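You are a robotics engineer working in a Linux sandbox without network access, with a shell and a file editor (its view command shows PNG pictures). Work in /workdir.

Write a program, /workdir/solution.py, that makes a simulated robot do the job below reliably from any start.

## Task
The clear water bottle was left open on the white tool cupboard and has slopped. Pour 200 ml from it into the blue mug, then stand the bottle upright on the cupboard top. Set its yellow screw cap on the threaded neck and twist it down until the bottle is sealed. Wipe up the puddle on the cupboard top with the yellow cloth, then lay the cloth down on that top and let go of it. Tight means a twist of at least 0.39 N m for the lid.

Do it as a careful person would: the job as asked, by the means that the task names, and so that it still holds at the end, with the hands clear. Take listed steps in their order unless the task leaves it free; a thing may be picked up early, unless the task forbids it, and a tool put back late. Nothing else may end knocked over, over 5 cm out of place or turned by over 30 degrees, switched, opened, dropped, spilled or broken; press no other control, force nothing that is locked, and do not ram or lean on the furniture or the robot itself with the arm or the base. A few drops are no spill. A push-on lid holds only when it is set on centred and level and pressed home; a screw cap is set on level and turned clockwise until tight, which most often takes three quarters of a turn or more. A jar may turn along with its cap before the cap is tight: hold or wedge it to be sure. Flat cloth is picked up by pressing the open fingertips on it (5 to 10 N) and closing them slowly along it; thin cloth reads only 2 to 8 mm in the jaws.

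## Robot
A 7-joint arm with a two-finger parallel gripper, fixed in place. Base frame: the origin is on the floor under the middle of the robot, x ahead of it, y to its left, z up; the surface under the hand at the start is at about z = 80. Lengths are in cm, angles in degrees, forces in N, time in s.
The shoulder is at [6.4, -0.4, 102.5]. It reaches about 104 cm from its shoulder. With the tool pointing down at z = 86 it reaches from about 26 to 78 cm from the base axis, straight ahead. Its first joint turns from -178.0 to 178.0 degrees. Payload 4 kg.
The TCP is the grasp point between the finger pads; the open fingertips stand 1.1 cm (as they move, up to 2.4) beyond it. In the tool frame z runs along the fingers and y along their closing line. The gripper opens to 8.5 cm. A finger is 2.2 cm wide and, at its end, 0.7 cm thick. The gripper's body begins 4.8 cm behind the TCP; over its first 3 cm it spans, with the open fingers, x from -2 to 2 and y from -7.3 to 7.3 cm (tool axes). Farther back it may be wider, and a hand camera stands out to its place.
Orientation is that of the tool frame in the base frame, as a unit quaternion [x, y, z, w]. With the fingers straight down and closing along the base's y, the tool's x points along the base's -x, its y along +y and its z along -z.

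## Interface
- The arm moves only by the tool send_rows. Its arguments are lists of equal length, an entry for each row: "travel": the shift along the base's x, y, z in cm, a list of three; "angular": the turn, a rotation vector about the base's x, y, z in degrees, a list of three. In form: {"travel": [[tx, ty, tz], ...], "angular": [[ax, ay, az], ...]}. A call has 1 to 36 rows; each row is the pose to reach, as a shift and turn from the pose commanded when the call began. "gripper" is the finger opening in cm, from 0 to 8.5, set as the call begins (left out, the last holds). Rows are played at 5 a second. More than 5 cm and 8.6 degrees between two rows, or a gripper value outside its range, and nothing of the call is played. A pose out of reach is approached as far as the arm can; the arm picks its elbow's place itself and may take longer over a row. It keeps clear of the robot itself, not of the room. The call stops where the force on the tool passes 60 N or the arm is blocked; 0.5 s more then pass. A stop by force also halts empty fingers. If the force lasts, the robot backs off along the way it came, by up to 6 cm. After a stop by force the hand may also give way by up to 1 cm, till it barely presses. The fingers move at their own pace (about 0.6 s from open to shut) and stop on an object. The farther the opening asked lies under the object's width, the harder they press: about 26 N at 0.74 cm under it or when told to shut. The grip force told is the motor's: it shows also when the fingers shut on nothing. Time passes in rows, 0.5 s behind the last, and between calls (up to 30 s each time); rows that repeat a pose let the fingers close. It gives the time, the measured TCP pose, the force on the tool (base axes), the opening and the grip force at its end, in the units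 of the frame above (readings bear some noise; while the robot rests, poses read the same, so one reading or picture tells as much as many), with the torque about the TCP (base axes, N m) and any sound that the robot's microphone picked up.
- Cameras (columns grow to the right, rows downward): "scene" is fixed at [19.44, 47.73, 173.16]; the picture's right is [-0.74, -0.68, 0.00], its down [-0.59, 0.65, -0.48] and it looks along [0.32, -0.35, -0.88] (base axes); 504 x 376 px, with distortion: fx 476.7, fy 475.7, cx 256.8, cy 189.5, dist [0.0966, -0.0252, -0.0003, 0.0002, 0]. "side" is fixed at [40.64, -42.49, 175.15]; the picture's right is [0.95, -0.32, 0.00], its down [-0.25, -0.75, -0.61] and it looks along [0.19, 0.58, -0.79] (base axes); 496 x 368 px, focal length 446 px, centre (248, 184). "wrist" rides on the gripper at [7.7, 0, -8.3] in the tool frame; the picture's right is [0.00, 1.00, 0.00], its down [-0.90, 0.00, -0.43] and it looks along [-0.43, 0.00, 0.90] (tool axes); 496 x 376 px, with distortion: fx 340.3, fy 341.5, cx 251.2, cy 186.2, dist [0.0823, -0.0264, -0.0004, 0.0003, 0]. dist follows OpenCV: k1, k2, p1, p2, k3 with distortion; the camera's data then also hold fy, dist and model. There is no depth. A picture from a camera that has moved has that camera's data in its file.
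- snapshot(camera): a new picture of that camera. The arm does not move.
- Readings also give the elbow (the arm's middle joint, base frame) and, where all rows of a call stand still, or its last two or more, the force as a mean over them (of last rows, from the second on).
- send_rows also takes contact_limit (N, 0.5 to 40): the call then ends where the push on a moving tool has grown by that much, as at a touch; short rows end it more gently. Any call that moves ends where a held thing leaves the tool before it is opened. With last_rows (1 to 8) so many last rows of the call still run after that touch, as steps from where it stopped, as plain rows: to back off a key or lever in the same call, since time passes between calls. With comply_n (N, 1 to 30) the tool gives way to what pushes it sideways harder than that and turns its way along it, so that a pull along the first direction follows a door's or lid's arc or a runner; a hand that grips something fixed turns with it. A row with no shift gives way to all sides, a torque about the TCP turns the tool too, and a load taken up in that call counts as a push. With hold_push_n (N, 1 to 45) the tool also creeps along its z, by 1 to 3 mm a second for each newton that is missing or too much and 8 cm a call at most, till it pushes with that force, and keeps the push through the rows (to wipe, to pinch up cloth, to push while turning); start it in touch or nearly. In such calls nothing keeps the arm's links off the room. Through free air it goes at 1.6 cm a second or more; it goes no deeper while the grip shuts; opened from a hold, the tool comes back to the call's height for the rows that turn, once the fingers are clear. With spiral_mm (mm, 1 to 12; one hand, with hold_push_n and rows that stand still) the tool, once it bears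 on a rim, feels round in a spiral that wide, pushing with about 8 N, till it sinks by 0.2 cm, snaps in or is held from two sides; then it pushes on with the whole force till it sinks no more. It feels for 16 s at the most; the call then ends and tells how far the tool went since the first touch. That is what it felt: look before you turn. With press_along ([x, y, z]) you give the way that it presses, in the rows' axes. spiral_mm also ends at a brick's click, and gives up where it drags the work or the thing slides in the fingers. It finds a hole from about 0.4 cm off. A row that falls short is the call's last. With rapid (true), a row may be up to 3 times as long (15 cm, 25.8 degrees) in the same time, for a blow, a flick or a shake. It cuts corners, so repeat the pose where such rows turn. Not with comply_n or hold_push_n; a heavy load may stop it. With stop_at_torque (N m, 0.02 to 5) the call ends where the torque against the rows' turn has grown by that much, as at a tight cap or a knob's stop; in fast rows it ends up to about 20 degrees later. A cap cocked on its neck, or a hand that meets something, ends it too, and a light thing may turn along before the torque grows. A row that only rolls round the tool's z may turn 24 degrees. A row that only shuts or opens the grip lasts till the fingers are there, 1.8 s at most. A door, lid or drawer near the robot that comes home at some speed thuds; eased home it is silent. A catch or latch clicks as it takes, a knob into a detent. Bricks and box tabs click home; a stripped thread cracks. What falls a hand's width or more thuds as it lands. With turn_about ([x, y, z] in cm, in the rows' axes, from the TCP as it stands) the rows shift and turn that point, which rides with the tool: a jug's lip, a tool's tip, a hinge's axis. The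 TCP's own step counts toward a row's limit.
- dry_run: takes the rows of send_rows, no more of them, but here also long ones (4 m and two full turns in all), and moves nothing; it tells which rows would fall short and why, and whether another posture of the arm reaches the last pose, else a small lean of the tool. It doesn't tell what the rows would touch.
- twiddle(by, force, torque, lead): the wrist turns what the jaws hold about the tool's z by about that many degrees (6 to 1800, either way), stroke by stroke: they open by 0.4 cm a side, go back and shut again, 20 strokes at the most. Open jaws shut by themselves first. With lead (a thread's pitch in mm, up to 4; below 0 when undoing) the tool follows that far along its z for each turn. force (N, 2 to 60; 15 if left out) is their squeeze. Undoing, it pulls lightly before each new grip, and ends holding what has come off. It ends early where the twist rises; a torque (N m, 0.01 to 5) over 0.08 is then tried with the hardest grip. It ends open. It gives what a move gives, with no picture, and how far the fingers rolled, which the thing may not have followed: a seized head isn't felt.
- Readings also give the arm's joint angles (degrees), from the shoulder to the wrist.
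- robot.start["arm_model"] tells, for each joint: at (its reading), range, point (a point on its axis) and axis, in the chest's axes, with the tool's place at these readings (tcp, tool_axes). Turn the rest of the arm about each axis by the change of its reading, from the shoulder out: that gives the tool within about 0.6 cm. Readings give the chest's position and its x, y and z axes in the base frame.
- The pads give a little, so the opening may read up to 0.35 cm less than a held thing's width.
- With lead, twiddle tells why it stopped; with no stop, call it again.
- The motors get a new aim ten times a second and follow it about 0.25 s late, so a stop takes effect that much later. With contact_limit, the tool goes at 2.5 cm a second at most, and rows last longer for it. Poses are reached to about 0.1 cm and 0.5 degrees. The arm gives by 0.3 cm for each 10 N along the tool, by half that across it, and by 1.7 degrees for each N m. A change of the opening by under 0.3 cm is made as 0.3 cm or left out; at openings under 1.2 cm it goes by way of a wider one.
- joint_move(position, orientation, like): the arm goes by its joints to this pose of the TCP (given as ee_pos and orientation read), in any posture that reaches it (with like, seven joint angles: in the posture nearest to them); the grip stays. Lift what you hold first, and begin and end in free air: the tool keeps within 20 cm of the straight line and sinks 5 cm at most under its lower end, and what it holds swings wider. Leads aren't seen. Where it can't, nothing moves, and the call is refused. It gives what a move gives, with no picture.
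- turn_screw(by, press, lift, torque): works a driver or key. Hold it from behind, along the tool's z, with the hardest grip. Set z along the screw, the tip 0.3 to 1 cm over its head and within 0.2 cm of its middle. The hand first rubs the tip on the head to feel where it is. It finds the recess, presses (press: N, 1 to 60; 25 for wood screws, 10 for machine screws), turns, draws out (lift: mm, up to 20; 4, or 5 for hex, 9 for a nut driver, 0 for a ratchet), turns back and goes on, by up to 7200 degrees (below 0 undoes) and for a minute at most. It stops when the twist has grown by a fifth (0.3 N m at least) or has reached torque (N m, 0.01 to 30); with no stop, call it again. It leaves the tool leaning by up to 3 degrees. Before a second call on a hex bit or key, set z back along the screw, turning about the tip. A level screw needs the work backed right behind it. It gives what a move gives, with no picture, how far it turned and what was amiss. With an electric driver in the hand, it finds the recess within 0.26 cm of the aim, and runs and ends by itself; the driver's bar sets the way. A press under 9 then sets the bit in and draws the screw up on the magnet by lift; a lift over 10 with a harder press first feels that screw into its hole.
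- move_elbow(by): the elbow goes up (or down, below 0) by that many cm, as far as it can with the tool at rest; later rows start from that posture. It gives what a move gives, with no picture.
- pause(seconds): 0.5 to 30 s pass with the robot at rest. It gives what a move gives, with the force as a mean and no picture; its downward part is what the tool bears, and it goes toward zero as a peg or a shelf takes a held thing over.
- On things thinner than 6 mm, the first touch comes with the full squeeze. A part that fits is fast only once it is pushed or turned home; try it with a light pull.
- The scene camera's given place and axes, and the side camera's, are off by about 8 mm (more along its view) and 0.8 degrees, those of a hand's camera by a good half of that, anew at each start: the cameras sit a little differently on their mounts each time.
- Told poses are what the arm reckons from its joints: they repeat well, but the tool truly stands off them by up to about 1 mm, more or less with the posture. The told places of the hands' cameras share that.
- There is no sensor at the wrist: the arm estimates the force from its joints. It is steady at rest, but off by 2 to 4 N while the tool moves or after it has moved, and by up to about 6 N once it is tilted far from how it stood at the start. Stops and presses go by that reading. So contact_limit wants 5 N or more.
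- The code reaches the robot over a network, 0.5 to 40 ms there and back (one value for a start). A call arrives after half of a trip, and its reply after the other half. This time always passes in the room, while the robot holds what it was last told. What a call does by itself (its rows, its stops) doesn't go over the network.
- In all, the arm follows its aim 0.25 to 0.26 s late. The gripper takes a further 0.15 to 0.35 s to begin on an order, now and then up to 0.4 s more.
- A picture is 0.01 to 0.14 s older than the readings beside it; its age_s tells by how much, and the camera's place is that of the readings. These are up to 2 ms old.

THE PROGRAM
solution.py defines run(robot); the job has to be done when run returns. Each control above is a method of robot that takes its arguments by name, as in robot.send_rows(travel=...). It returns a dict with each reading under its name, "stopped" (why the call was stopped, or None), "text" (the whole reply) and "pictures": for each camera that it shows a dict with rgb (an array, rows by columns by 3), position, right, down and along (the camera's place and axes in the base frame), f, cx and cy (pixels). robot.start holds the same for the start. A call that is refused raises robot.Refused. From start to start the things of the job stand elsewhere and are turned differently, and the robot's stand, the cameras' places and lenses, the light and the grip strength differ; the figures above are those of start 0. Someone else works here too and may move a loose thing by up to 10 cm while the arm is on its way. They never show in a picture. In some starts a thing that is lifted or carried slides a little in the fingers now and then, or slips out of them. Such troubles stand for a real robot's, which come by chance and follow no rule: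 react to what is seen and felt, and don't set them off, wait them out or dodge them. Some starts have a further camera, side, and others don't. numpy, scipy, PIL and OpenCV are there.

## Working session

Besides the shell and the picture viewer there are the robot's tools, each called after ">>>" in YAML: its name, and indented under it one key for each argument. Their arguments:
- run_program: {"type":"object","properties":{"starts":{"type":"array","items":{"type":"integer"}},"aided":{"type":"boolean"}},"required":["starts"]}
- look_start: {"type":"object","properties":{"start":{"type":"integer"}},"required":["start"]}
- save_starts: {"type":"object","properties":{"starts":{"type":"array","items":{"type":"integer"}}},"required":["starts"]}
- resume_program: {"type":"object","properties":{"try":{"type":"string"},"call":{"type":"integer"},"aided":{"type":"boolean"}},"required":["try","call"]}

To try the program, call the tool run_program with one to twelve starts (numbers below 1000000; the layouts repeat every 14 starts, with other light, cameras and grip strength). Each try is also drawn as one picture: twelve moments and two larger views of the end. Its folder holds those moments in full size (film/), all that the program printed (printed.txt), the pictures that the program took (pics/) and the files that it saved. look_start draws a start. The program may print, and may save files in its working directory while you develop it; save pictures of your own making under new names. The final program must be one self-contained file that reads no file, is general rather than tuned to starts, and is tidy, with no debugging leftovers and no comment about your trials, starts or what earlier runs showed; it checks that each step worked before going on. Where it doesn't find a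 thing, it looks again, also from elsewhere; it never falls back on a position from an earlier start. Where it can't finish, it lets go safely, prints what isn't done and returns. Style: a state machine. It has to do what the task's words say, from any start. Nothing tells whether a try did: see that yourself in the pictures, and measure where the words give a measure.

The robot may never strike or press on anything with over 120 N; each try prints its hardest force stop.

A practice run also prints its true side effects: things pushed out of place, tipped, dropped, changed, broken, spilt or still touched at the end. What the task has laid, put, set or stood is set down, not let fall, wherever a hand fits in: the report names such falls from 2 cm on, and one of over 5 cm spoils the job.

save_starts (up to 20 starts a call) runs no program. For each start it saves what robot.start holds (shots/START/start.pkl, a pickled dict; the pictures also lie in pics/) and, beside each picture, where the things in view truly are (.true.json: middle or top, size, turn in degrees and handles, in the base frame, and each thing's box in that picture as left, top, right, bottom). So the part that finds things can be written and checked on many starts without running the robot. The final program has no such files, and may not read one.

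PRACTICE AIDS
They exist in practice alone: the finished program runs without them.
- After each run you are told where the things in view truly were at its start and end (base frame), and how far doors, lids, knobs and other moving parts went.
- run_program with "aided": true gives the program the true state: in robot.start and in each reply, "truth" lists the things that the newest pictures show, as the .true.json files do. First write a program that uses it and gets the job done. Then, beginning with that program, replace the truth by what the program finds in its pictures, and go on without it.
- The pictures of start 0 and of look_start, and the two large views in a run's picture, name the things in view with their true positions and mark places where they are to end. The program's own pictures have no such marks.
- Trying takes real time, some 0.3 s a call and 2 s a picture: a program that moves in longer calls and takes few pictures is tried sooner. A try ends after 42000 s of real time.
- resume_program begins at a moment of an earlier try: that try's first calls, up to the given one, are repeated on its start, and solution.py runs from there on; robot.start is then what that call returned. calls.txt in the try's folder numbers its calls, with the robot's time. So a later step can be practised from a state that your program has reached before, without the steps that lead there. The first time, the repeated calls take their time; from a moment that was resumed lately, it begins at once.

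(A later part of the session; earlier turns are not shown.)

```bash
cd /workdir; cat src/p4_job.py
```

```text
from p3_eyes import *


# ------------------------------------------------------------------ planning

CARRY_HEIGHT = 1.8  # of the bottle's foot
CAP_OPENING = 5.0
CLOTH_OPENING = 6.5
WEDGE_TILT = 40.0
WEDGE_TWIST = 36.0

Stroke = namedtuple("Stroke", "heading lean span")
Wedge = namedtuple("Wedge", "grip stood tilting away slide")


def bottle_balls(tool, foot, heights=(3, 7, 11, 13, 17, 20.5)):
    """Balls round the upright bottle, in the frame of the tool that holds it."""
    return np.array([[*tool.to_local(foot + h * UP), np.interp(h, [13, 19], [BOTTLE_RADIUS, 1.6])] for h in heights])


def cap_grip(under, heading, lean, tip_height):
    """Tool pose with the pads on a cap, given the middle of the cap's underside."""
    axes = pointing(heading, 90 - lean)
    off_middle = 0.45 * np.sin(np.radians(lean)) * axes[:, 0]
    return Pose(under + tip_height * UP - fingertip(2 * CAP_RADIUS) * axes[:, 2] + off_middle, axes)


def sighting(neck, axes):
    """Tool pose from which the hand camera sees the bottle's neck past the cap in the fingers."""
    return Pose(neck - axes @ [2.2, 0, 8.8], axes)


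def tips_at(point, height, heading, lean, opening=0.0):
    """Tool pose with the fingertips' lower edge that high over a point."""
    axes = pointing(heading, 90 - lean)
    return Pose(at_height(point, height + 1.1 * np.sin(np.radians(lean))) - fingertip(opening) * axes[:, 2], axes)


class Moves:
    """Chooses how each step is done, for the room as it is and the arm as it stands."""

    def __init__(self, arm, kinematics, room):
        self.arm, self.kinematics, self.room = arm, kinematics, room
        self.planner = Planner(kinematics, room)
        self.rate = self.planner.rate
        self.grip_pitch, self.grip_height = 0.0, GRASP_HEIGHT  # of the hand on the bottle

    def view(self, camera_pose, target, distance, turn, pitch, roll):
        """A place to look at a point from, turned about so far left of straight at the wall."""
        def plan(more_turn, more_pitch, farther):
            heading, reach = self.room.ahead + turn + more_turn, distance + farther
            if not self.room.in_sight(target - reach * direction(heading, pitch + more_pitch), target):
                return None
            found = self.rate([camera_pose(target, heading, pitch + more_pitch, reach, roll)], 8.5,
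                              penalty=abs(more_turn) / 90 + abs(more_pitch) / 30 + abs(farther) / 20)
            return found and found._replace(cost=found.cost + np.abs(found.joints - self.arm.joints).max() / 600)

        return best(plan(*option) for option in product(range(-60, 61, 15), (-16, -8, 0, 8, 16), (-6, 0, 6, 12)))

    # The bottle, held by its body

    def grasp(self):
        def plan(turn, pitch, opening):
            grasp = Pose(at_height(self.room.places["bottle"], GRASP_HEIGHT), pointing(self.room.ahead + turn, pitch))
            return self.rate(dense([grasp.backed(9).moved(12 * UP), grasp.backed(5.5), grasp]), opening, ("bottle",),
                             penalty=abs(turn + 15) / 300 + (pitch - 10) / 40 + (8.5 - opening) / 2,
                             detail=(pitch, opening))

        return best(plan(*option) for option in product(range(-88, 73, 8), (10, 18, 26), (8.5, 7.5)))

    def bottle_pose(self, foot, heading):
        """Tool pose with the upright bottle in the hand."""
        return Pose(foot + self.grip_height * UP, pointing(heading, self.grip_pitch))

    def pour_pose(self, heading, side, tilt):
        """Tool pose with the bottle tilted to one side and its lip led over the mug."""
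        towards = direction(heading + 90 * side)
        short = np.interp(tilt, [0, 55, 72], [11.5, 2.0, 0.8])
        height = np.interp(tilt, [0, 30, 60, 75, 82, 90, 100],
                           [BOTTLE_HEIGHT + CARRY_HEIGHT, 21.2, 15.7, 13.1, 12.1, 11.2, 10.6])
        lip = at_height(self.room.places["mug"] - short * towards, height)
        upright = self.bottle_pose(lip - BOTTLE_HEIGHT * UP - LIP_RADIUS * towards, heading)
        return upright.turned(np.cross(UP, towards), tilt, lip)

    def _with_bottle(self, path, skip=(), **options):
        load = bottle_balls(self.arm.pose, self.arm.pose.p - self.grip_height * UP)
        return self.rate(path, self.arm.width, skip, load, (self.arm.bend,), **options)

    def _carry(self, goal):
        """The way for the upright bottle to a pose: direct, or round by the open part of the top."""
        here = self.arm.pose
        ways = [[]] + [[Pose(self.room.point(u, v, here.height), axes)] for axes in (goal.R, here.R)
                       for u, v in ((-20, 4), (-20, -3), (-30, -3), (-14, -10))]
        plans = []
        for way in ways:
            plans.append(self._with_bottle(dense([here, *way, goal]), penalty=0.2 * len(way), detail=[*way, goal]))
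            if plans[0] and plans[0].cost < 0.4:
                break
        return best(plans)

    def pour(self):
        plans = []
        for turn, side in product(range(-80, 81, 10), (1, -1)):
            heading = self.room.ahead + turn
            tilting = [self.pour_pose(heading, side, tilt) for tilt in range(0, 101, 10)]
            over_handle = max(0.0, -direction(heading + 90 * side) @ direction(self.room.handle)) ** 6
            tip = self._with_bottle(tilting, ("mug",), penalty=0.3 * over_handle + abs(turn + 20) / 300)
            way = tip and self._carry(tilting[0])
            plans.append(way and way._replace(cost=way.cost + tip.cost, detail=(way.detail, heading, side)))
        return best(plans)

    def bare_spots(self, radius, skip=()):
        """Points of the top that have a bare, dry patch of that radius round them, with its size."""
        spots = (self.room.point(u, v) for u, v in product(np.arange(-34, 20, 1.0), np.arange(-15, 16, 1.0)))
        return [(spot, free) for spot in spots if (free := self.room.free_radius(spot, skip)) > radius]

    def stand(self):
        """Where to stand the bottle: near the corner, in easy reach and with room to turn the hand."""
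        room = self.room

        def drawback(spot, free):
            elbow_room = room.distance(at_height(spot, 25), ("top", *room.places))
            return (apart(spot, room.point(CABINET_LEFT - 12, WALL - 12)) / 30 + max(0, 4.5 - free) / 2
                    + max(0, apart(spot, self.kinematics.shoulder) - 61) / 25 + max(0, 12 - elbow_room) / 5
                    + max(0, 15 - apart(spot, room.places["cap"])) / 4)

        chosen = None
        for cost, spot in sorted(((drawback(*each), each[0]) for each in self.bare_spots(3.3)), key=itemgetter(0))[::2]:
            if chosen and cost > chosen.cost - 0.25:
                break
            for heading in room.ahead + np.arange(-75, 61, 15):
                down = self.bottle_pose(spot, heading)
                leave = self.rate(dense([down, down.backed(6), down.backed(9).moved(12 * UP)]), 8.5,
                                  bends=(self.arm.bend,))
                way = leave and self._carry(down.moved(CARRY_HEIGHT * UP))
                turn = np.linalg.norm(turn_between(self.arm.pose.R, down.R))
                chosen = best([chosen, way and leave._replace(cost=cost + way.cost + leave.cost + turn / 400,
                                                              detail=way.detail)])
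        return chosen

    # The cap

    def _hides(self, tool, point):
        """A penalty if the hand camera would see a yellow thing at that point against the cloth."""
        ray = point - tool.to_base([7.7, 0, -8.3])
        behind = point + ray * (TOP - point[2]) / ray[2]
        outline = self.room.outlines["cloth"][:, :2].astype(np.float32)
        return np.clip(1 + cv2.pointPolygonTest(outline, (behind[0], behind[1]), True) / 4, 0, 1)

    def _stroke(self, lean):
        """The best stroke for running the cap down with the tool leaning so far."""
        under = at_height(self.room.places["bottle"], CAP_SEAT + 0.2)

        def plan(turn, span):
            stroke = Stroke(self.room.ahead + turn + span / 2, lean, span)
            grip = cap_grip(under, stroke.heading, lean, 0.25)
            hover = sighting(under - 0.8 * UP, grip.R)
            path = [hover, grip.moved(3 * UP), grip, *arc(grip, -UP, span, under, 15)]
            return self.rate(path, CAP_OPENING, ("bottle", "cap"), bends=(1,), detail=stroke,
                             penalty=(110 - span) / 150 + lean / 20 + self._hides(hover, under))

        return best(plan(*option) for option in product(range(-180, 180, 10), (110, 80, 55)))

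    def pick_cap(self):
        """Picks the cap up so that the hand can also set it on and run it down."""
        plans = []
        for lean in (0, 10, 20, 30, 38):
            stroke = self._stroke(lean)
            for turn in range(-180, 180, 20) if stroke else ():
                grip = cap_grip(self.room.places["cap"], stroke.detail.heading + turn, lean,
                                0.2 + 1.1 * np.sin(np.radians(lean)))
                high = grip.raised_to(stroke.path[0].height)
                path = dense([grip.moved(6.5 * UP), grip, high, stroke.path[0]])
                plans.append(self.rate(path, CAP_OPENING, ("cap",), bends=(1,), penalty=stroke.cost + abs(turn) / 900,
                                       detail=(grip, high, stroke.detail)))
            if best(plans) and best(plans).cost < (lean + 10) / 20:
                break
        return best(plans)

    def wedge(self):
        """Plans the grip on the cap and the way into the corner, with the twist at its end."""
        room, foot = self.room, self.room.places["bottle"]
        under = at_height(foot, CAP_SEAT)
        plans = []
        for skew, slide in product((0, -8, 8, -16, 16), (4, 7, 10, 13, 16)):
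            inwards = room.ahead - 45 + skew
            away = -direction(inwards)
            pivot = room.point(CABINET_LEFT - 2.8, WALL - 2.2) + FOOT_RADIUS * np.cos(np.radians(WEDGE_TILT)) * away
            start = pivot + (slide - FOOT_RADIUS) * away
            track = np.linspace(pivot + 2 * away, start, 6)
            if min(room.free_radius(point, ("bottle",)) for point in track) < 3.2:
                continue
            for lean, turn in product((0, 10, 20, 30, 38), (0, -15, 15)):
                grip = cap_grip(under, inwards + WEDGE_TWIST / 2 + turn, lean, 0.1)
                stood = grip.moved(start - foot)
                tilting = arc(stood, np.cross(UP, away), WEDGE_TILT, start + FOOT_RADIUS * away, 2.5)
                wedged = tilting[-1].moved(-slide * away)
                axis = direction(inwards, 90 - WEDGE_TILT)
                path = (dense([grip.moved(5 * UP), grip, stood]) + tilting[3::4] + through([tilting[-1], wedged])
                        + arc(wedged, axis, WEDGE_TWIST, wedged.to_base(grip.to_local(under)), 12))
                plans.append(self.rate(path, 4.0, ("bottle",), bottle_balls(grip, foot, (6, 10, 13)),
                                       penalty=lean / 20 + abs(skew) / 20 + abs(turn) / 40 + apart(start, foot) / 30,
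                                       detail=Wedge(grip, stood, tilting, away, slide)))
        return best(plans)

    # The cloth

    def pinch(self):
        def plan(turn, lean):
            pinch = tips_at(self.room.place_of("cloth"), 0.5, self.room.ahead + turn, lean, CLOTH_OPENING)
            return self.rate(dense([pinch.moved(18 * UP), pinch]), CLOTH_OPENING, bends=(1,),
                             penalty=lean / 20 + abs(turn + 90) / 200)

        return best(plan(*option) for option in product(range(-150, 91, 15), (0, 10, 20)))

    def _lanes(self):
        """Ends of the strokes that cover the puddle, kept off the things beside it."""
        room = self.room
        local = room.frame.to_local(room.outlines["puddle"])
        low, high = local.min(0), local.max(0)
        ends = []
        for lane, v in enumerate(np.linspace(low[1] + 0.6, high[1] - 0.6, int((high[1] - low[1]) / 3) + 2)):
            points = [room.point(u, v) for u in np.arange(low[0] - 3.5, high[0] + 1.5, 0.5)]
            points = [point for point in points if room.free_radius(point, ("puddle", "cloth")) > 4.3]
            ends += [points[0], points[-1]][::(-1) ** lane] if points else []
        return ends

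    def wipe(self):
        here, ends = self.arm.pose, self._lanes()

        def plan(turn, lean):
            poses = [tips_at(end, 1.7, self.room.ahead + turn, lean) for end in ends]
            return self.rate(dense([here, poses[0].raised_to(here.height), *poses]), 0.7, bends=(self.arm.bend,),
                             penalty=lean / 30 + abs(turn + 90) / 200, detail=poses)

        return best(plan(*option) for option in product(range(-150, 31, 15), (0, 10, 20, 30, 40))) if ends else None
```

```bash
cd /workdir; cat src/p5_job.py
```

```text
from p4_job import *


# ------------------------------------------------------------------- the job

class Job:
    """The state machine. Each state is a method that returns the next one, or None at the end."""
    VISITS = 8  # to one state, at most

    def __init__(self, robot):
        self.refused = robot.Refused
        self.arm, self.room = Arm(robot), Room()
        self.eyes = Eyes(robot, self.arm, self.room)
        self.moves = Moves(self.arm, Kinematics(robot.start), self.room)
        self.visits = Counter()
        self.to_do = ["pour the water", "stand the bottle up", "seal the bottle", "wipe up the puddle",
                      "lay the cloth down"]
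        self.held = None  # name of what is in the fingers
        self.home = None  # tool pose at which that was picked up
        self.fill = None  # ml in the bottle at first
        self.in_mug = 0.0
        self.water_height = None  # in the bottle that is held
        self.stroke = None  # of the hand on the cap
        self.cap_in_hand = None  # middle of its underside, in the tool frame
        self.cap_look = None  # its yellow in the hand camera's picture

    def run(self):
        state = self.survey
        try:
            while state:
                self.visits[state.__name__] += 1
                if self.visits[state.__name__] > self.VISITS:
                    raise Stuck(f"the step '{state.__name__}' keeps failing")
                state = state()
        except (Stuck, self.refused) as trouble:
            print(f"Stopped: {trouble}.")
            self.let_go()
        print(f"Not done: {', '.join(self.to_do)}." if self.to_do else "The job is done.")

    def finished(self, step):
        if step in self.to_do:
            self.to_do.remove(step)

    def let_go(self):
        """Puts what is held back where it came from, and takes the hand away."""
        arm = self.arm
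        with suppress(self.refused):
            if self.held:
                arm.move(self.home.raised_to(max(arm.pose.height, self.home.height + 2)), step=1.5, contact_limit=15)
                self.set_down(self.home.height + (2.0 if self.held == "cloth" else 0.0))
                arm.grip(min(arm.width + 2.5, 8.5))
            arm.move(arm.pose.moved(-6 * arm.pose.R[:, 2]), contact_limit=10)

    # ---------------------------------------------------- getting about, looking

    @staticmethod
    def need(plan, aim):
        if plan is None:
            raise Stuck(f"the arm finds no way to {aim}")
        return plan

    def travel(self, plan, opening):
        """Takes the empty hand to where a plan begins."""
        arm, kinematics = self.arm, self.moves.kinematics
        route = self.moves.planner.joint_route(arm.joints, plan.joints, arm.width)
        for pose, joints in zip([*map(kinematics.pose, route[:-1]), plan.path[0]], route):
            try:
                arrived = arm.swing(pose, joints)
            except self.refused:
                arrived = arm.play([*map(kinematics.pose, np.linspace(arm.joints, joints, 20)[1:-1]), pose, pose],
                                   contact_limit=20)
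            if not arrived:
                raise Stuck("the arm was stopped on its way")
        if abs(opening - arm.width) > 0.3:
            arm.grip(opening, rows=2)

    def look_at(self, target, distance, turn=-15, pitch=62, roll=0):
        self.travel(self.need(self.moves.view(self.eyes.pose_for, target, distance, turn, pitch, roll), "look"), 8.5)
        return self.eyes.look()

    def search(self, name):
        """Looks for a thing where it was last, then all over the top; gives the picture that shows it."""
        last, height = self.room.place_of(name), dict(bottle=16.0, mug=5.0).get(name, 0.0)
        spots = [] if last is None else [(last + height * UP, 50 if name == "cloth" else 36, -20, 70)]
        spots += [(self.room.point(u, v, height / 2), 50, turn, 70)
                  for u, v, turn in ((-22, 5, 0), (-2, -8, -30), (-14, 10, -50), (-26, -8, 20), (20, -8, -45))]
        for spot in spots:
            view = self.look_at(*spot)
            if name in view.found:
                return view
        raise Stuck(f"the {name} is nowhere to be seen")

    def last_look(self, name, aimed_at):
        """The small shift that a thing needs after one more look, or None if it has to be planned for anew."""
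        if name not in self.eyes.look().found:
            self.search(name)
            return None
        shift = self.room.place_of(name) - aimed_at
        return shift if np.linalg.norm(shift) < 0.7 else None

    def set_down(self, height):
        """Lowers what is held until it bears, at a little under that height of the TCP at the latest."""
        arm = self.arm
        for _ in range(3):
            before = arm.force[2]
            if not arm.touch((height - 0.25 - arm.pose.height) * UP) or arm.pose.height < height + 0.2:
                return
            if arm.force[2] - before > 5:
                return

    # ------------------------------------------------------------------ survey

    def survey(self):
        """Finds the cupboard and the things on it."""
        eyes, room = self.eyes, self.room
        if not eyes.guess_cupboard():
            return self.look_round
        views = []
        for u, v, h, *how in ((-21, 7, 6, 50, -10, 70, 0), (3, -6, 0, 44, -35, 68, 0), (-23, 11, 9, 42, -40, 60, -90)):
            views.append(self.look_at(room.point(u, v, h), *how))
            fit = eyes.fit_cupboard()
        if fit < 0.5:
            return self.look_round
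        for name in ("mug", "bottle", "cap", "puddle", "cloth"):
            if not any(name in view.found for view in views):
                views.append(self.search(name))
        eyes.renew_fixed()
        eyes.learn_blue()
        return self.take_bottle

    def look_round(self):
        """Takes new pictures, with the hand turned and a little higher."""
        arm = self.arm
        arm.move(arm.pose.turned(UP, np.copysign(50, arm.joints[6]), arm.pose.p).moved(2 * UP), contact_limit=15)
        self.eyes.snap()
        self.eyes.renew_fixed()
        return self.survey

    # ----------------------------------------------------------------- pouring

    def take_bottle(self):
        arm, moves, aimed_at = self.arm, self.moves, self.room.places["bottle"]
        plan = self.need(moves.grasp(), "grasp the bottle")
        moves.grip_pitch, opening = plan.detail
        moves.grip_height = GRASP_HEIGHT
        self.travel(plan, opening)
        shift = self.last_look("bottle", aimed_at)
        if shift is None:
            return self.take_bottle
        grasp = plan.path[-1].moved(shift)
        arm.move(grasp.backed(5.5))
        arm.move(grasp, grasp, step=1.2)
        arm.grip(5.3, rows=5)
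        water = self.eyes.water_in_hand()
        if not 5.45 < arm.width < 6.4 or (water is not None and apart(water, arm.pose.p) > 1.2):
            arm.grip(opening)
            arm.move(grasp.backed(5.5), plan.path[0])
            self.search("bottle")
            return self.take_bottle
        self.water_height = None if water is None else water[2] - TOP
        if self.fill is None and water is not None:
            self.fill = bottle_volume(self.water_height)
        self.held, self.home = "bottle", grasp
        self.eyes.forget("bottle")
        lifted = grasp.moved(CARRY_HEIGHT * UP)
        return self.pour if self.carry([lifted, lifted.backed(5.5)]) else self.bottle_lost

    def carry(self, poses):
        """Moves the bottle gently; False if it has left the fingers."""
        self.arm.move(*poses, step=1.3)
        return self.arm.width > 5.45

    def bottle_lost(self):
        """Gets the hand clear of a bottle that slipped, and finds it again."""
        arm = self.arm
        arm.grip(8.5)
        self.held = None
        self.room.places["bottle"] = at_height(arm.pose.p, 0)
        arm.move(arm.pose.backed(6), arm.pose.backed(8).moved(12 * UP), step=2.0)
        self.search("bottle")
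        return self.check_mug

    def allow_for_slide(self):
        """Sees how far the bottle has slid down in the fingers."""
        water = self.eyes.water_in_hand()
        if water is not None and self.water_height is not None:
            self.moves.grip_height = self.arm.pose.p[2] - water[2] + self.water_height

    def pour(self):
        arm = self.arm
        way, heading, side = self.need(self.moves.pour(), "pour").detail
        if not self.carry(way):
            return self.bottle_lost
        self.allow_for_slide()
        pose_at = partial(self.moves.pour_pose, heading, side)
        flow = Flow(350 - self.in_mug, 35) if self.fill is None else Flow(self.fill - self.in_mug, 9)
        tilt = flow.safe_tilt()
        arm.play([pose_at(angle) for angle in np.linspace(0, tilt, 24)])
        if self.visits["pour"] > 3 or not self.eyes.mug_has_moved():
            tilt = self.meter_out(flow, pose_at, tilt)
        arm.play([pose_at(angle) for angle in np.linspace(tilt, 0, 18)])
        return self.stand_bottle if arm.width > 5.45 else self.bottle_lost

    def meter_out(self, flow, pose_at, tilt):
        """Tips the bottle in a few brisk steps, weighing it between them; gives the tilt it ends at."""
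        arm, wanted = self.arm, TARGET_ML - self.in_mug
        upright = pose_at(0).R.T @ UP

        def turn(tilts, rows):
            arm.play([pose_at(angle) for angle in tilts])
            flow.turned(rows, np.degrees(np.arccos((arm.pose.R @ upright)[2])), arm.time)
            return tilts[-1]

        flow.time, flow.tilt, weighings = arm.time, tilt, 3
        for _ in range(25):
            soon, later = flow.outcomes(0, [1.1, 3.5])
            if soon > wanted or arm.width < 5.45:
                break
            if weighings >= 3 and tilt < 104 and later < wanted:
                amount = min(wanted, flow.poured + (75 if flow.poured < 30 else 135))
                steps = np.arange(1, 105.5 - tilt, 0.5)
                step = np.interp(amount, flow.outcomes(steps, 3.8), steps)
                rows = int(np.ceil(step / flow.ON))
                tilt, weighings = turn(np.linspace(tilt, tilt + step, rows + 1)[1:], rows), 0
            else:
                arm.rest()
                flow.weighed(arm.force[2], arm.time)
                weighings += 1
        wait = np.abs(flow.outcomes(0, flow.ROW * np.arange(7)) - wanted).argmin()
        return turn([tilt] * wait + [tilt - flow.BACK * row for row in range(1, 7)], 6)

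    def stand_bottle(self):
        arm, plan = self.arm, self.need(self.moves.stand(), "stand the bottle up")
        if not self.carry(plan.detail):
            return self.bottle_lost
        self.set_down(plan.path[0].height)
        arm.grip(8.5)
        self.held = None
        self.room.places["bottle"] = at_height(plan.path[0].p, 0)
        arm.move(*plan.path[1:], step=2.0)
        if "bottle" not in self.eyes.look().found:
            self.search("bottle")
        return self.check_mug

    def check_mug(self):
        """Reads the mug's level from two sides; what is missing is poured after."""
        readings = []
        for turn in (10, -35):
            view = self.look_at(at_height(self.room.places["mug"], 7), 24, turn, 54)
            readings.append(self.eyes.water_in_mug(view if "mug" in view.found else self.search("mug")))
        self.in_mug = np.mean(readings)
        if self.in_mug < TARGET_ML - 16:
            self.eyes.renew_fixed()
            self.eyes.learn_blue()
            return self.take_bottle
        if self.in_mug < TARGET_ML + 25:
            self.finished("pour the water")
        self.finished("stand the bottle up")
        return self.take_cap

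    # ----------------------------------------------------------------- capping

    def take_cap(self):
        arm, aimed_at = self.arm, self.room.places["cap"]
        plan = self.need(self.moves.pick_cap(), "pick the cap up")
        self.travel(plan, CAP_OPENING)
        shift = self.last_look("cap", aimed_at)
        if shift is None:
            return self.take_cap
        grip, high, self.stroke = plan.detail
        grip = grip.moved(shift)
        arm.move(grip.moved(1.5 * UP), grip.moved(0.5 * UP), grip, grip, step=2.0)
        arm.settle_at(grip)
        arm.grip(2.5)
        self.held, self.home = "cap", grip
        self.note_cap_in_hand(self.room.places["cap"])
        if not self.holds_cap():
            return self.put_cap_back
        self.eyes.forget("cap")
        arm.move(grip.moved(2 * UP), high)
        return self.set_cap

    def note_cap_in_hand(self, under):
        self.cap_in_hand = self.arm.pose.to_local(under) * [1, 0, 1]
        self.cap_look = self.eyes.yellow_patch(self.cap_outline())

    def cap_outline(self):
        under = self.arm.pose.to_base(self.cap_in_hand)
        return np.vstack([circle(under + height * UP, CAP_RADIUS + 0.3) for height in (-0.1, CAP_HEIGHT + 0.3)])

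    def holds_cap(self):
        return 2.85 < self.arm.width < 3.45

    def put_cap_back(self):
        """Sets a cap that sits badly in the fingers down again, to take it anew."""
        arm = self.arm
        if self.holds_cap():
            arm.move(arm.pose.raised_to(max(arm.pose.height, BOTTLE_HEIGHT + 5)))
            arm.move(self.home.raised_to(arm.pose.height), self.home.moved(1.5 * UP))
            self.set_down(self.home.height)
        arm.grip(CAP_OPENING)
        arm.move(arm.pose.moved(5 * UP))
        self.held = None
        self.room.places["cap"] = at_height(self.home.to_base(self.cap_in_hand), 0)
        self.search("cap")
        return self.take_cap

    def over_neck(self, height):
        """Tool pose that holds the cap's underside at that height on the bottle's axis."""
        axes = pointing(self.stroke.heading, 90 - self.stroke.lean)
        return Pose(at_height(self.room.places["bottle"], height) - axes @ self.cap_in_hand, axes)

    def set_cap(self):
        arm, aimed_at = self.arm, self.room.places["bottle"]
        arm.move(sighting(at_height(aimed_at, CAP_SEAT - 0.6), self.over_neck(0).R))
        if not self.holds_cap():
            return self.put_cap_back
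        view = self.eyes.look(skip=("cap",))
        if ("bottle" not in view.found or apart(self.room.places["bottle"], aimed_at) > 1.5
                or (view.yellow * self.cap_look).sum() < 0.9 * (self.cap_look ** 2).sum()):
            self.room.places.setdefault("bottle", aimed_at)
            return self.put_cap_back
        near = self.over_neck(BOTTLE_HEIGHT + 0.6)
        arm.move(near.moved(1.5 * UP), near, near, step=1.5)
        arm.settle_at(near, 0.07)
        arm.touch(-2.0 * UP, step=0.15)
        arm.press(8, -UP)
        if arm.pose.to_base(self.cap_in_hand)[2] - TOP > CAP_SEAT + 0.6:
            arm.move(arm.pose.moved(2 * UP))
            return self.set_cap if self.visits["set_cap"] % 2 else self.put_cap_back
        self.held = None
        return self.thread_cap

    def unload(self, along):
        """Takes the push along a direction off, so that the hand stays put when it opens."""
        for _ in range(4):
            push = -self.arm.force @ along
            if push < 3.5:
                return
            self.arm.play([self.arm.pose.moved(-0.045 * push * along)] * 2)

    def thread_cap(self):
        """Runs the cap down stroke by stroke. Once it seats, the bottle merely turns along."""
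        arm, (heading, lean, span) = self.arm, self.stroke
        axis = at_height(self.room.places["bottle"], CAP_SEAT + 0.15)
        start = cap_grip(axis, heading, lean, 0.25)
        for _ in range(int(np.ceil(430 / span))):
            arm.grip(0, rows=3)
            arm.press(8, -UP, rows=4)
            arm.press(8, -UP, arc(arm.pose, -UP, span, axis))
            self.unload(-UP)
            arm.grip(4.6, rows=2)
            arm.play([*arc(start, -UP, span, axis)[::-1], start, start])
        arm.move(start.moved(3 * UP), sighting(axis - 0.8 * UP, start.R))
        self.eyes.shapes["bottle"] = CAPPED
        self.eyes.shapes.pop("cap", None)
        self.eyes.current.pop("bottle", None)
        self.eyes.look()
        return self.tighten_cap

    def tighten_cap(self):
        arm, aimed_at = self.arm, self.room.places["bottle"]
        plan = self.need(self.moves.wedge(), "wedge the bottle in the corner")
        self.travel(plan, 4.6)
        self.eyes.look()
        grip, stood, tilting, away, slide = plan.detail
        on_axis, down = grip.to_local(at_height(aimed_at, CAP_SEAT)), grip.R.T @ -UP
        grip = grip.moved(self.room.places["bottle"] - aimed_at)
        arm.move(grip.moved(1.5 * UP), grip, grip, step=1.5)
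        arm.settle_at(grip)
        arm.grip(0)
        squeeze = arm.squeeze
        self.eyes.snap()
        arm.move(grip.moved(1.2 * UP), step=0.4)
        self.eyes.snap()
        arm.move(stood.moved(1.2 * UP), step=1.2)
        arm.move(stood, step=0.4)
        arm.play(tilting)
        arm.touch(-(slide + 2.5) * away, limit=12, step=0.5)
        self.eyes.snap()
        self.twist(on_axis, down, squeeze)
        self.eyes.snap()
        self.unload(arm.pose.R @ down)
        turned = tilting[-1].R.T @ arm.pose.R
        back = [Pose(pose.to_base(on_axis - turned @ on_axis), pose.R @ turned) for pose in [*tilting[::-1], stood]]
        arm.move(back[0], step=0.7)
        arm.play(back)
        arm.touch(-1.2 * UP)
        arm.grip(4.8)
        arm.move(arm.pose.moved(6 * UP))
        self.room.places["bottle"] = at_height(stood.to_base(on_axis), 0)
        self.eyes.current.pop("bottle", None)
        self.eyes.look()
        self.finished("seal the bottle")
        return self.take_cloth

    def twist(self, on_axis, down, squeeze):
        """Turns the cap of the wedged bottle, pushing ever harder; gives the greatest twist felt."""
        arm = self.arm
        pushes = min(0.9 * squeeze, 30) * np.array([0.9, 0.9, 0.95, 1.0, 1.05, 1.12])
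        arm.press(pushes[0], arm.pose.R @ down, rows=12)
        idle, twists = arm.torque @ arm.pose.R @ down, []
        for push in pushes:
            axis = arm.pose.R @ down
            arm.press(push, axis, arc(arm.pose, axis, WEDGE_TWIST / len(pushes), arm.pose.to_base(on_axis), 1.0))
            twists.append(idle - arm.torque @ axis)
        return twists

    # ------------------------------------------------------------------ wiping

    def take_cloth(self):
        arm = self.arm
        self.search("cloth")
        plan = self.need(self.moves.pinch(), "pick the cloth up")
        self.travel(plan, CLOTH_OPENING)
        pinch = plan.path[-1]
        arm.move(pinch.moved(3 * UP))
        arm.touch(-3.5 * UP, limit=5, step=0.2)
        arm.press(7, -UP, rows=5)
        for opening in (5.2, 3.9, 2.6, 1.3, 0):
            arm.press(7, -UP, rows=4, gripper=opening)
        self.held, self.home = "cloth", pinch
        arm.move(arm.pose.moved(5 * UP), step=1.0)
        arm.move(plan.path[0], step=2.0)
        self.eyes.snap()
        return self.wipe if self.holds_cloth() else self.take_cloth

    def holds_cloth(self):
        if self.arm.width < 0.15:
            self.held = None
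        return self.held is not None

    def wipe(self):
        arm = self.arm
        poses, lifted = self.need(self.moves.wipe(), "wipe").detail, arm.pose
        arm.move(poses[0].raised_to(lifted.height), poses[0].moved(1.5 * UP), step=2.0)
        if self.holds_cloth():
            arm.press(7, -UP, rows=8)
            for goal in [*poses[1:], *poses[-2::-1]]:
                arm.press(7, -UP, through([arm.pose, goal.raised_to(arm.pose.height)], 0.9))
        arm.move(arm.pose.raised_to(lifted.height), lifted, step=2.0)
        return self.lay_cloth if self.holds_cloth() else self.take_cloth

    def lay_cloth(self):
        arm = self.arm
        arm.move(arm.pose.raised_to(5.5), step=1.5)
        arm.touch(-2.0 * UP, limit=5)
        arm.grip(6.0)
        self.held = None
        arm.move(arm.pose.moved(15 * UP))
        return self.check_top

    def check_top(self):
        """Sees that the cloth lies on the top and that the puddle is gone."""
        self.search("cloth")
        place = self.room.place_of("puddle")
        self.eyes.forget("puddle")
        if "puddle" in self.look_at(place, 36, -35, 68).found:
            return self.take_cloth
        self.finished("wipe up the puddle")
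        self.finished("lay the cloth down")
        return None


def run(robot):
    Job(robot).run()
```

```bash
cd /workdir; for f in harness stage1 hybrid exp_tw exp_pour t_mug calls replay t_plan; do echo "=== $f"; cat dev/$f.py; done; ls runs | tail -20; ls runs/034_start0
```

```text
=== harness
"""dev wrapper: logs the states, compares with the truth; never part of the solution"""
import sys,time,pickle,os; sys.path[:0]=['/workdir/src','/workdir/dev']
import p5_job as J
from p5_job import *
np.set_printoptions(precision=2,suppress=True,linewidth=220)
LOG=[]
class Spy:
    def __init__(s,robot):
        s.r=robot; s.start=robot.start; s.Refused=robot.Refused; s.truth={}; s.n=0; s.t0=time.time(); s.calls=[]; s.see(robot.start); s.job=None; s.state=''
    def see(s,r):
        for t in r.get('truth',[]): s.truth[t['name']]=t
    def __getattr__(s,name):
        def f(**k):
            s.n+=1
            if s.n>600 or time.time()-s.t0>3000: raise RuntimeError('budget')
            try: r=getattr(s.r,name)(**k)
            except s.Refused as e:
                s.calls.append(dict(n=s.n,call=name,state=s.state,args=k,refused=str(e),truth={})); LOG.append('   ! %d %s refused: %s %s'%(s.n,name,e,np.round(k.get('like',0)))); raise
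            s.see(r)
            e={x:r[x] for x in r if x not in('pictures','text','truth','arm_model')}; e.update(n=s.n,call=name,state=s.state,args=k,truth=dict(s.truth))
            if name=='snapshot': e['pic']=r['pictures'][k['camera']]; e['ee']=s.last; 
            if 'ee_pos' in r: s.last=(r['ee_pos'],r['orientation'],r['grip_width'])
            s.calls.append(e)
            if r.get('sound') or (r.get('stopped') and 'changed by as much' not in r['stopped']): LOG.append('   ! %d %s %s %s'%(s.n,name,r.get('stopped'),r.get('sound')))
            return r
        return f
NAMES={'bottle':'water bottle','cap':'lid','mug':'mug','tape':'masking tape'}
def true_place(spy,n):
    t=spy.truth.get(NAMES[n])
    if t is None: return None
    p=np.array(t['centre'],float)
    return p-1.9*direction(t['yaw']) if n=='mug' else p
def errors(job):
    spy=job.arm.robot; out=[]
    if not spy.truth or job.room.frame is None: return ''
    for n,p in job.room.places.items():
        t=true_place(spy,n)
        if t is not None: out.append('%s %.2f'%(n,apart(p,t)))
    return ' '.join(out)
def make(robot,quiet=False):
    spy=Spy(robot); job=Job(spy); spy.job=job
    for n in ['survey','take_bottle','pour','stand_bottle','check_mug','take_cap','set_cap','thread_cap','tighten_cap','take_cloth','wipe','lay_cloth','check_top','put_cap_back','check_cap','look_round','bottle_lost']:
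        if hasattr(job,n):
            def wrap(fn,n=n):
                def g():
                    spy.state=n; n0=spy.n; t0=time.process_time()
                    try: return fn()
                    finally: LOG.append('%s #%d-%d t=%.0f cpu=%.0f | %s'%(n,n0+1,spy.n,job.arm.time,time.process_time()-t0,errors(job)))
                g.__name__=n; return g
            setattr(job,n,wrap(getattr(job,n)))
    return spy,job
def finish(spy,job):
    st={k:v for k,v in spy.start.items()}
    pickle.dump(dict(start=st,calls=spy.calls),open('calls.pkl','wb'))
    open('log.txt','w').write('\n'.join(LOG)+'\n')
=== stage1
from harness import *
def run(robot):
    spy,job=make(robot)
    try: job.run()
    finally:
        finish(spy,job); print('\n'.join(LOG))
=== hybrid
"""replays the first calls of a run, then goes on with the live robot (for resume_program)"""
from replay import *
class Hybrid:
    def __init__(s,run,n,live):
        s.rep=Replay(run,n); s.live=live; s.start=s.rep.start; s.Refused=live.Refused; s.rep.Refused=live.Refused; s.n=n
    def __getattr__(s,name):
        return getattr(s.rep if s.rep.i<s.n else s.live,name)
def rel(spy):
    l,b=spy.truth['lid'],spy.truth['water bottle']; ax=unit(np.array(l['centre'])-b['centre']); xs=[]
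    for t in (l,b):
        h=direction(t['yaw']); xs.append(unit(h-UP*(h@ax)/ax[2]))
    return np.degrees(np.arctan2(np.cross(xs[0],xs[1])@ax,xs[0]@xs[1]))
=== exp_tw
from hybrid import *
def run(robot):
    spy,job=make(Hybrid('032_start0',98,robot)); arm=job.arm
    def twist(on_axis,down,squeeze):
        r0=rel(spy); print('rel0',r0)
        def rep(tag):
            job.eyes.snap(); ax=arm.pose.R@down
            print(tag,'rel %.1f'%(rel(spy)+161),'bot',spy.truth['water bottle']['yaw'],'P %.1f T %.2f w %.2f'%(-arm.force@ax,-arm.torque@ax,arm.width),'cap',arm.pose.to_local(spy.truth['lid']['centre']),'adv %.2f'%((arm.pose.p-p0)@ax))
        p0=arm.pose.p; rep('start')
        for push in (20,23,26,29,32):
            arm.press(push,arm.pose.R@down,rows=12); rep('push %d'%push)
            for i in range(2):
                ax=arm.pose.R@down
                arm.press(push,ax,arc(arm.pose,ax,18,arm.pose.to_base(on_axis),2.0)); rep('   tw')
            job.unload(arm.pose.R@down); ax=arm.pose.R@down
            arm.play(arc(arm.pose,ax,-36,arm.pose.to_base(on_axis),4.0)); rep('   back')
    job.twist=twist; job.take_cloth=None
    try: job.run()
    finally:
        finish(spy,job); print('final rel',rel(spy)+161)
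=== exp_pour
from harness import *
def run(robot):
    spy,job=make(robot); arm=job.arm
    def meter(flow,pose_at,tilt):
        goal={65.1:86,65.7:80,88.0:86}.get(spy.start['truth'] and [t for t in spy.start['truth'] if t['name']=='water bottle'][0]['centre'][0],84)
        up=pose_at(0).R.T@UP; T=lambda: np.degrees(np.arccos((arm.pose.R@up)[2]))
        rec=[(arm.time,T(),arm.force[2])]; rows=int(np.ceil((goal-tilt)/7))
        arm.play([pose_at(a) for a in np.linspace(tilt,goal,rows+1)[1:]]); rec.append((arm.time,T(),arm.force[2]))
        for i in range(14): arm.rest(); rec.append((arm.time,T(),arm.force[2]))
        pickle.dump((rows,rec),open('rec.pkl','wb')); print(rows,np.array(rec).T)
        arm.play([pose_at(goal-7*i) for i in range(1,4)]); return goal-21
    job.meter_out=meter; job.eyes.water_in_mug=lambda v:200
    job.take_cap=None
    try: job.run()
    finally: finish(spy,job)
=== t_mug
import sys; sys.path[:0]=['/workdir/dev','/workdir/src']
from p5_job import *; from calls import load
np.set_printoptions(precision=2,suppress=True)
ring=circle(np.zeros(3),1.0,72)
def edge(view,image,mid,rad,gap,scale,mask=None):
    a,b=(mid[:,None]+(np.reshape(rad,(-1,1,1))+g)*ring for g in(-gap,gap))
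    st=np.tanh((view.sample(image,a)-view.sample(image,b))/scale)
    if mask is not None: st=st*view.sample(mask,b)
    return np.nansum(st,1)/len(ring)
ims=[]
for run in sys.argv[1:]:
  d=load(run)
  for c in d['calls']:
    if c['call']=='snapshot' and c['state']=='check_mug':
        v=View(c['pic']); t=c['truth']['mug']; foot=at_height(np.array(t['centre'])-1.9*direction(t['yaw']),0)
        fit,foot=match_shape(v,SHAPES['mug'],foot)
        white=cv2.GaussianBlur(np.log(v.rgb[...,0]/v.rgb[...,2]),(0,0),0.7); top=at_height(foot,9.5); R=v.camera.R
        off,sc=refine(lambda o:edge(v,white,top+o@R.T,3.75,0.08,0.4),np.zeros(3),np.array([[.12,.12,.4],[.04,.04,.15],[.015,.015,.05]]),5)
        rim=top+R@off
        mouth=v.paint(circle(rim,3.4)); tint=cv2.GaussianBlur(v.tint,(0,0),1.2); dark=cv2.GaussianBlur(v.tint-v.light,(0,0),1.0)
        res=[]
        for im,scl in ((tint,.08),(dark,.15)):
            G=np.array(list(product(np.arange(2,6,.02),np.arange(3.1,3.7,.05))))
            s=edge(v,im,rim-np.outer(G[:,0],UP),G[:,1],0.1,scl,mouth); b=G[s.argmax()]; k=np.isclose(G[:,1],3.45); res+= [*b,s.max(),G[k][s[k].argmax(),0]]
        print(run,'rim h %.2f sc %.2f'%(rim[2]-80,sc),np.array(res))
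        px=v.project(at_height(foot,8)); x0,y0=(px-[80,80]).astype(int); S=3
        im=cv2.resize(c['pic']['rgb'][y0:y0+130,x0:x0+160],None,fx=S,fy=S,interpolation=cv2.INTER_CUBIC).copy()
        for r,h,col in ((3.75,0,(255,0,0)),(3.5,0,(0,255,0)),(res[5],res[4],(255,255,0))):
            for q in v.project(circle(rim-h*UP,r,24)): cv2.circle(im,tuple(((q-[x0,y0]+0.5)*S).astype(int)),1,col,-1)
        ims.append(im)
cv2.imwrite('/workdir/view/a.png',np.vstack([np.hstack(ims[i:i+3]) for i in (0,3)])[...,::-1])
=== calls
"""calls.py run from to : prints the calls"""
import sys,pickle,glob,numpy as np
from scipy.spatial.transform import Rotation as Ro
np.set_printoptions(precision=2,suppress=True,linewidth=220)
def load(run):
    return pickle.load(open(glob.glob(f'/workdir/runs/{run}*/calls.pkl')[0],'rb'))
if __name__=='__main__':
  d=load(sys.argv[1]); a,b=int(sys.argv[2]),int(sys.argv[3])
  for c in d['calls'][a-1:b]:
    k=c['args']; o={x:(round(v,1) if isinstance(v,float) else v) for x,v in k.items() if x not in('travel','angular','position','orientation','like','press_along')}
    s='%d %s %s r%d %s'%(c['n'],c['state'][:8],c['call'][:5],len(k.get('travel',[])),' '.join('%s=%s'%(x[:4],v) for x,v in o.items()))
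    if 'ee_pos' in c and c['call']!='snapshot':
        s+=' t%.1f p%s F%s T%s w%.2f g%.0f'%(c['time'],np.array(c['ee_pos']),np.array(c.get('mean force',c['force'])),np.array(c['wrist_torque']),c['grip_width'],c['grasp_force'])
        if c['stopped']: s+=' STOP '+c['stopped'][:30]
    print(s)
=== replay
"""replays the recorded replies of a run to the present program"""
import sys,pickle; sys.path[:0]=['/workdir/src','/workdir/dev']
from harness import *
class End(Exception): pass
class Replay:
    class Refused(Exception): pass
    def __init__(s,run,upto=9999):
        d=pickle.load(open(f'/workdir/runs/{run}/calls.pkl','rb')); s.start=d['start']; s.calls=d['calls'][:upto]; s.i=0
    def __getattr__(s,name):
        def f(**k):
            if s.i>=len(s.calls) or s.calls[s.i]['call']!=name: raise End(name,k)
            c=dict(s.calls[s.i]); s.i+=1
            if 'refused' in c: raise s.Refused(c['refused'])
            if name=='snapshot': c['pictures']={k['camera']:c['pic']}
            c['truth']=list(c['truth'].values())
            return c
        return f
def replay(run,upto=9999):
    spy,job=make(Replay(run,upto))
    try: job.run(); return job,None
    except End as e: return job,e.args
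=== t_plan
import sys,time; sys.path[:0]=['/workdir/dev','/workdir/src']
from p5_job import *; from sheet import load,truth
np.set_printoptions(precision=0,suppress=True,linewidth=200)
class Fake:
    class Refused(Exception): pass
def setup(s):
    r=Fake(); r.start=load(s); t=truth(s); j=Job(r); top=t['tool cupboard top']; room=j.room
    room.frame=Pose(np.array(top['top']),rotation(UP,top['yaw']))
    room.places=dict(bottle=at_height(t['water bottle']['centre'],0),mug=at_height(np.array(t['mug']['centre'])-1.9*direction(t['mug']['yaw']),0),cap=room.point(-4,-4.6),tape=room.point(22.1,-10.6))
    room.handle=t['mug']['yaw']; room.outlines=dict(cloth=np.array(t['microfibre cloth']['corners']),puddle=circle(room.point(7,-10.8),3.8))
    return j
def put(j,pose,bend): j.arm.pose=pose; j.arm.joints=j.moves.kinematics.inverse([pose],bend)[0]
def chain(j):
    room=j.room; m=j.moves; A=room.ahead; t0=time.time(); L=lambda p:room.frame.to_local(p)[:2]; W=lambda a:(a-A+180)%360-180; o=''
    def route(p,op):
        n=len(m.planner.joint_route(j.arm.joints,p.joints,op)); return ' r%d'%n
    try:
        p=m.view(j.eyes.pose_for,room.point(-23,11,9),42,-40,60,-90); put(j,p.path[0],np.sign(p.joints[5]))
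        o+='grasp'; g=m.grasp(); m.grip_pitch,op=g.detail; gr=g.path[-1]
        o+=' %.1f h%d p%d o%.1f'%(g.cost,W(heading_of(gr.R[:,2])),m.grip_pitch,op)+route(g,8.5)
        put(j,gr.backed(5.5).moved(1.8*UP),np.sign(g.joints[5])); j.arm.width=5.8; room.places.pop('bottle')
        o+=' | pour'; p=m.pour(); way,h,side=p.detail; o+=' %.1f h%d s%d v%d'%(p.cost,W(h),side,len(way))
        o+=' | stand'; put(j,m.pour_pose(h,side,0),j.arm.bend); p=m.stand(); room.places['bottle']=at_height(p.path[0].p,0)
        o+=' %.1f %s h%d'%(p.cost,L(p.path[0].p),W(heading_of(p.path[0].R[:,2]))); put(j,p.path[-1],j.arm.bend)
        for turn in (10,-35):
            p=m.view(j.eyes.pose_for,at_height(room.places['mug'],7),24,turn,54,0); o+=route(p,8.5); put(j,p.path[0],np.sign(p.joints[5]))
        o+=' | cap'; p=m.pick_cap(); gr,hi,(h,lean,span)=p.detail; o+=' %.1f pick%d h%d l%d sp%d'%(p.cost,W(heading_of(gr.R[:,0])),W(h),lean,span)+route(p,8.5); room.places.pop('cap')
        put(j,p.path[-1],1)
        o+=' | wedge'; p=m.wedge(); w=p.detail; o+=' %.1f sk%d sl%d l%d t%d c%.0f'%(p.cost,round(W(heading_of(-w.away))+45),w.slide,round(np.degrees(np.arccos(-w.grip.R[2,2]))),round(heading_of(w.grip.R[:,0])-heading_of(-w.away)-18),apart(w.grip.p,w.stood.p))+route(p,4.6)
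        room.places['bottle']=at_height(room.places['bottle']+w.stood.p-w.grip.p,0)
        o+=' | cloth'; p=m.pinch(); o+=' %.1f'%p.cost; put(j,p.path[0],1); p=m.wipe(); o+=' wipe %.1f l%d'%(p.cost,round(np.degrees(np.arccos(-p.detail[0].R[2,2]))))
    except (AttributeError,Stuck) as e: o+=' FAIL '+str(e)[:30]
    return o+' %.0fs'%(time.time()-t0)
if __name__=='__main__':
  for s in map(int,sys.argv[1:]): print(s,chain(setup(s)),flush=True)
027_start2
027_start3
028_start0
028_start1
028_start2
028_start4
028_start5
028_start6
028_start7
028_start8
029_start0
030_start0
031_start0
031_start1
031_start2
032_start0
033_start0
034_start0
034_start1
034_start2
calls.pkl
calls.txt
film
film.png
log.txt
pics
printed.txt
rec.pkl
solution.py
```

```bash
cd /workdir; python3 dev/t_mug.py 034_start0 034_start1 034_start2; for s in 0 1 2; do echo == $s; cat runs/034_start$s/printed.txt | cut -c1-400 | tail -20; done
```

```text
034_start0 rim h 8.83 sc 0.49 [5.86 3.2  0.15 5.98 2.06 3.1  0.15 5.74]
034_start0 rim h 8.93 sc 0.50 [5.76 3.15 0.14 5.98 5.12 3.1  0.18 2.  ]
034_start1 rim h 9.85 sc 0.58 [2.12 3.25 0.03 2.5  2.1  3.3  0.14 2.3 ]
034_start1 rim h 9.87 sc 0.67 [2.   3.2  0.03 2.06 2.   3.15 0.19 2.16]
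034_start2 rim h 10.08 sc 0.51 [5.4  3.2  0.19 5.8  5.48 3.3  0.22 5.76]
034_start2 rim h 10.07 sc 0.52 [5.48 3.25 0.16 5.82 4.76 3.1  0.21 5.24]
== 0
2 [[48.6  49.7  50.8  51.8  52.8  53.9  54.9  56.   57.   58.   59.1  60.1  61.1  62.2  63.2  64.2 ]
 [73.76 85.99 85.88 85.88 85.88 85.88 85.88 85.88 85.88 85.88 85.88 85.88 85.88 85.88 85.88 85.88]
 [-3.7  -5.6  -5.38 -5.19 -5.06 -5.01 -4.95 -4.91 -4.87 -4.83 -4.81 -4.79 -4.75 -4.76 -4.72 -4.7 ]]
Not done: seal the bottle, wipe up the puddle, lay the cloth down.
== 1
8 [[50.   52.3  53.3  54.3  55.3  56.4  57.4  58.4  59.4  60.5  61.5  62.5  63.5  64.5  65.6  66.6 ]
 [23.83 80.17 80.12 80.12 80.12 80.12 80.12 80.12 80.12 80.12 80.12 80.12 80.12 80.12 80.12 80.12]
 [-3.6  -4.4  -4.34 -4.29 -4.21 -4.19 -4.13 -4.08 -4.05 -4.06 -4.02 -4.02 -4.   -3.99 -3.96 -3.95]]
Not done: seal the bottle, wipe up the puddle, lay the cloth down.
== 2
9 [[41.9  44.4  45.4  46.4  47.4  48.5  49.5  50.5  51.5  52.5  53.5  54.5  55.5  56.6  57.6  58.6 ]
 [24.09 85.93 85.76 85.76 85.76 85.76 85.76 85.76 85.76 85.76 85.76 85.76 85.76 85.76 85.76 85.76]
 [ 0.3  -0.2   0.12  0.34  0.49  0.59  0.67  0.7   0.74  0.76  0.78  0.8   0.83  0.85  0.87  0.88]]
Not done: seal the bottle, wipe up the puddle, lay the cloth down.
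```

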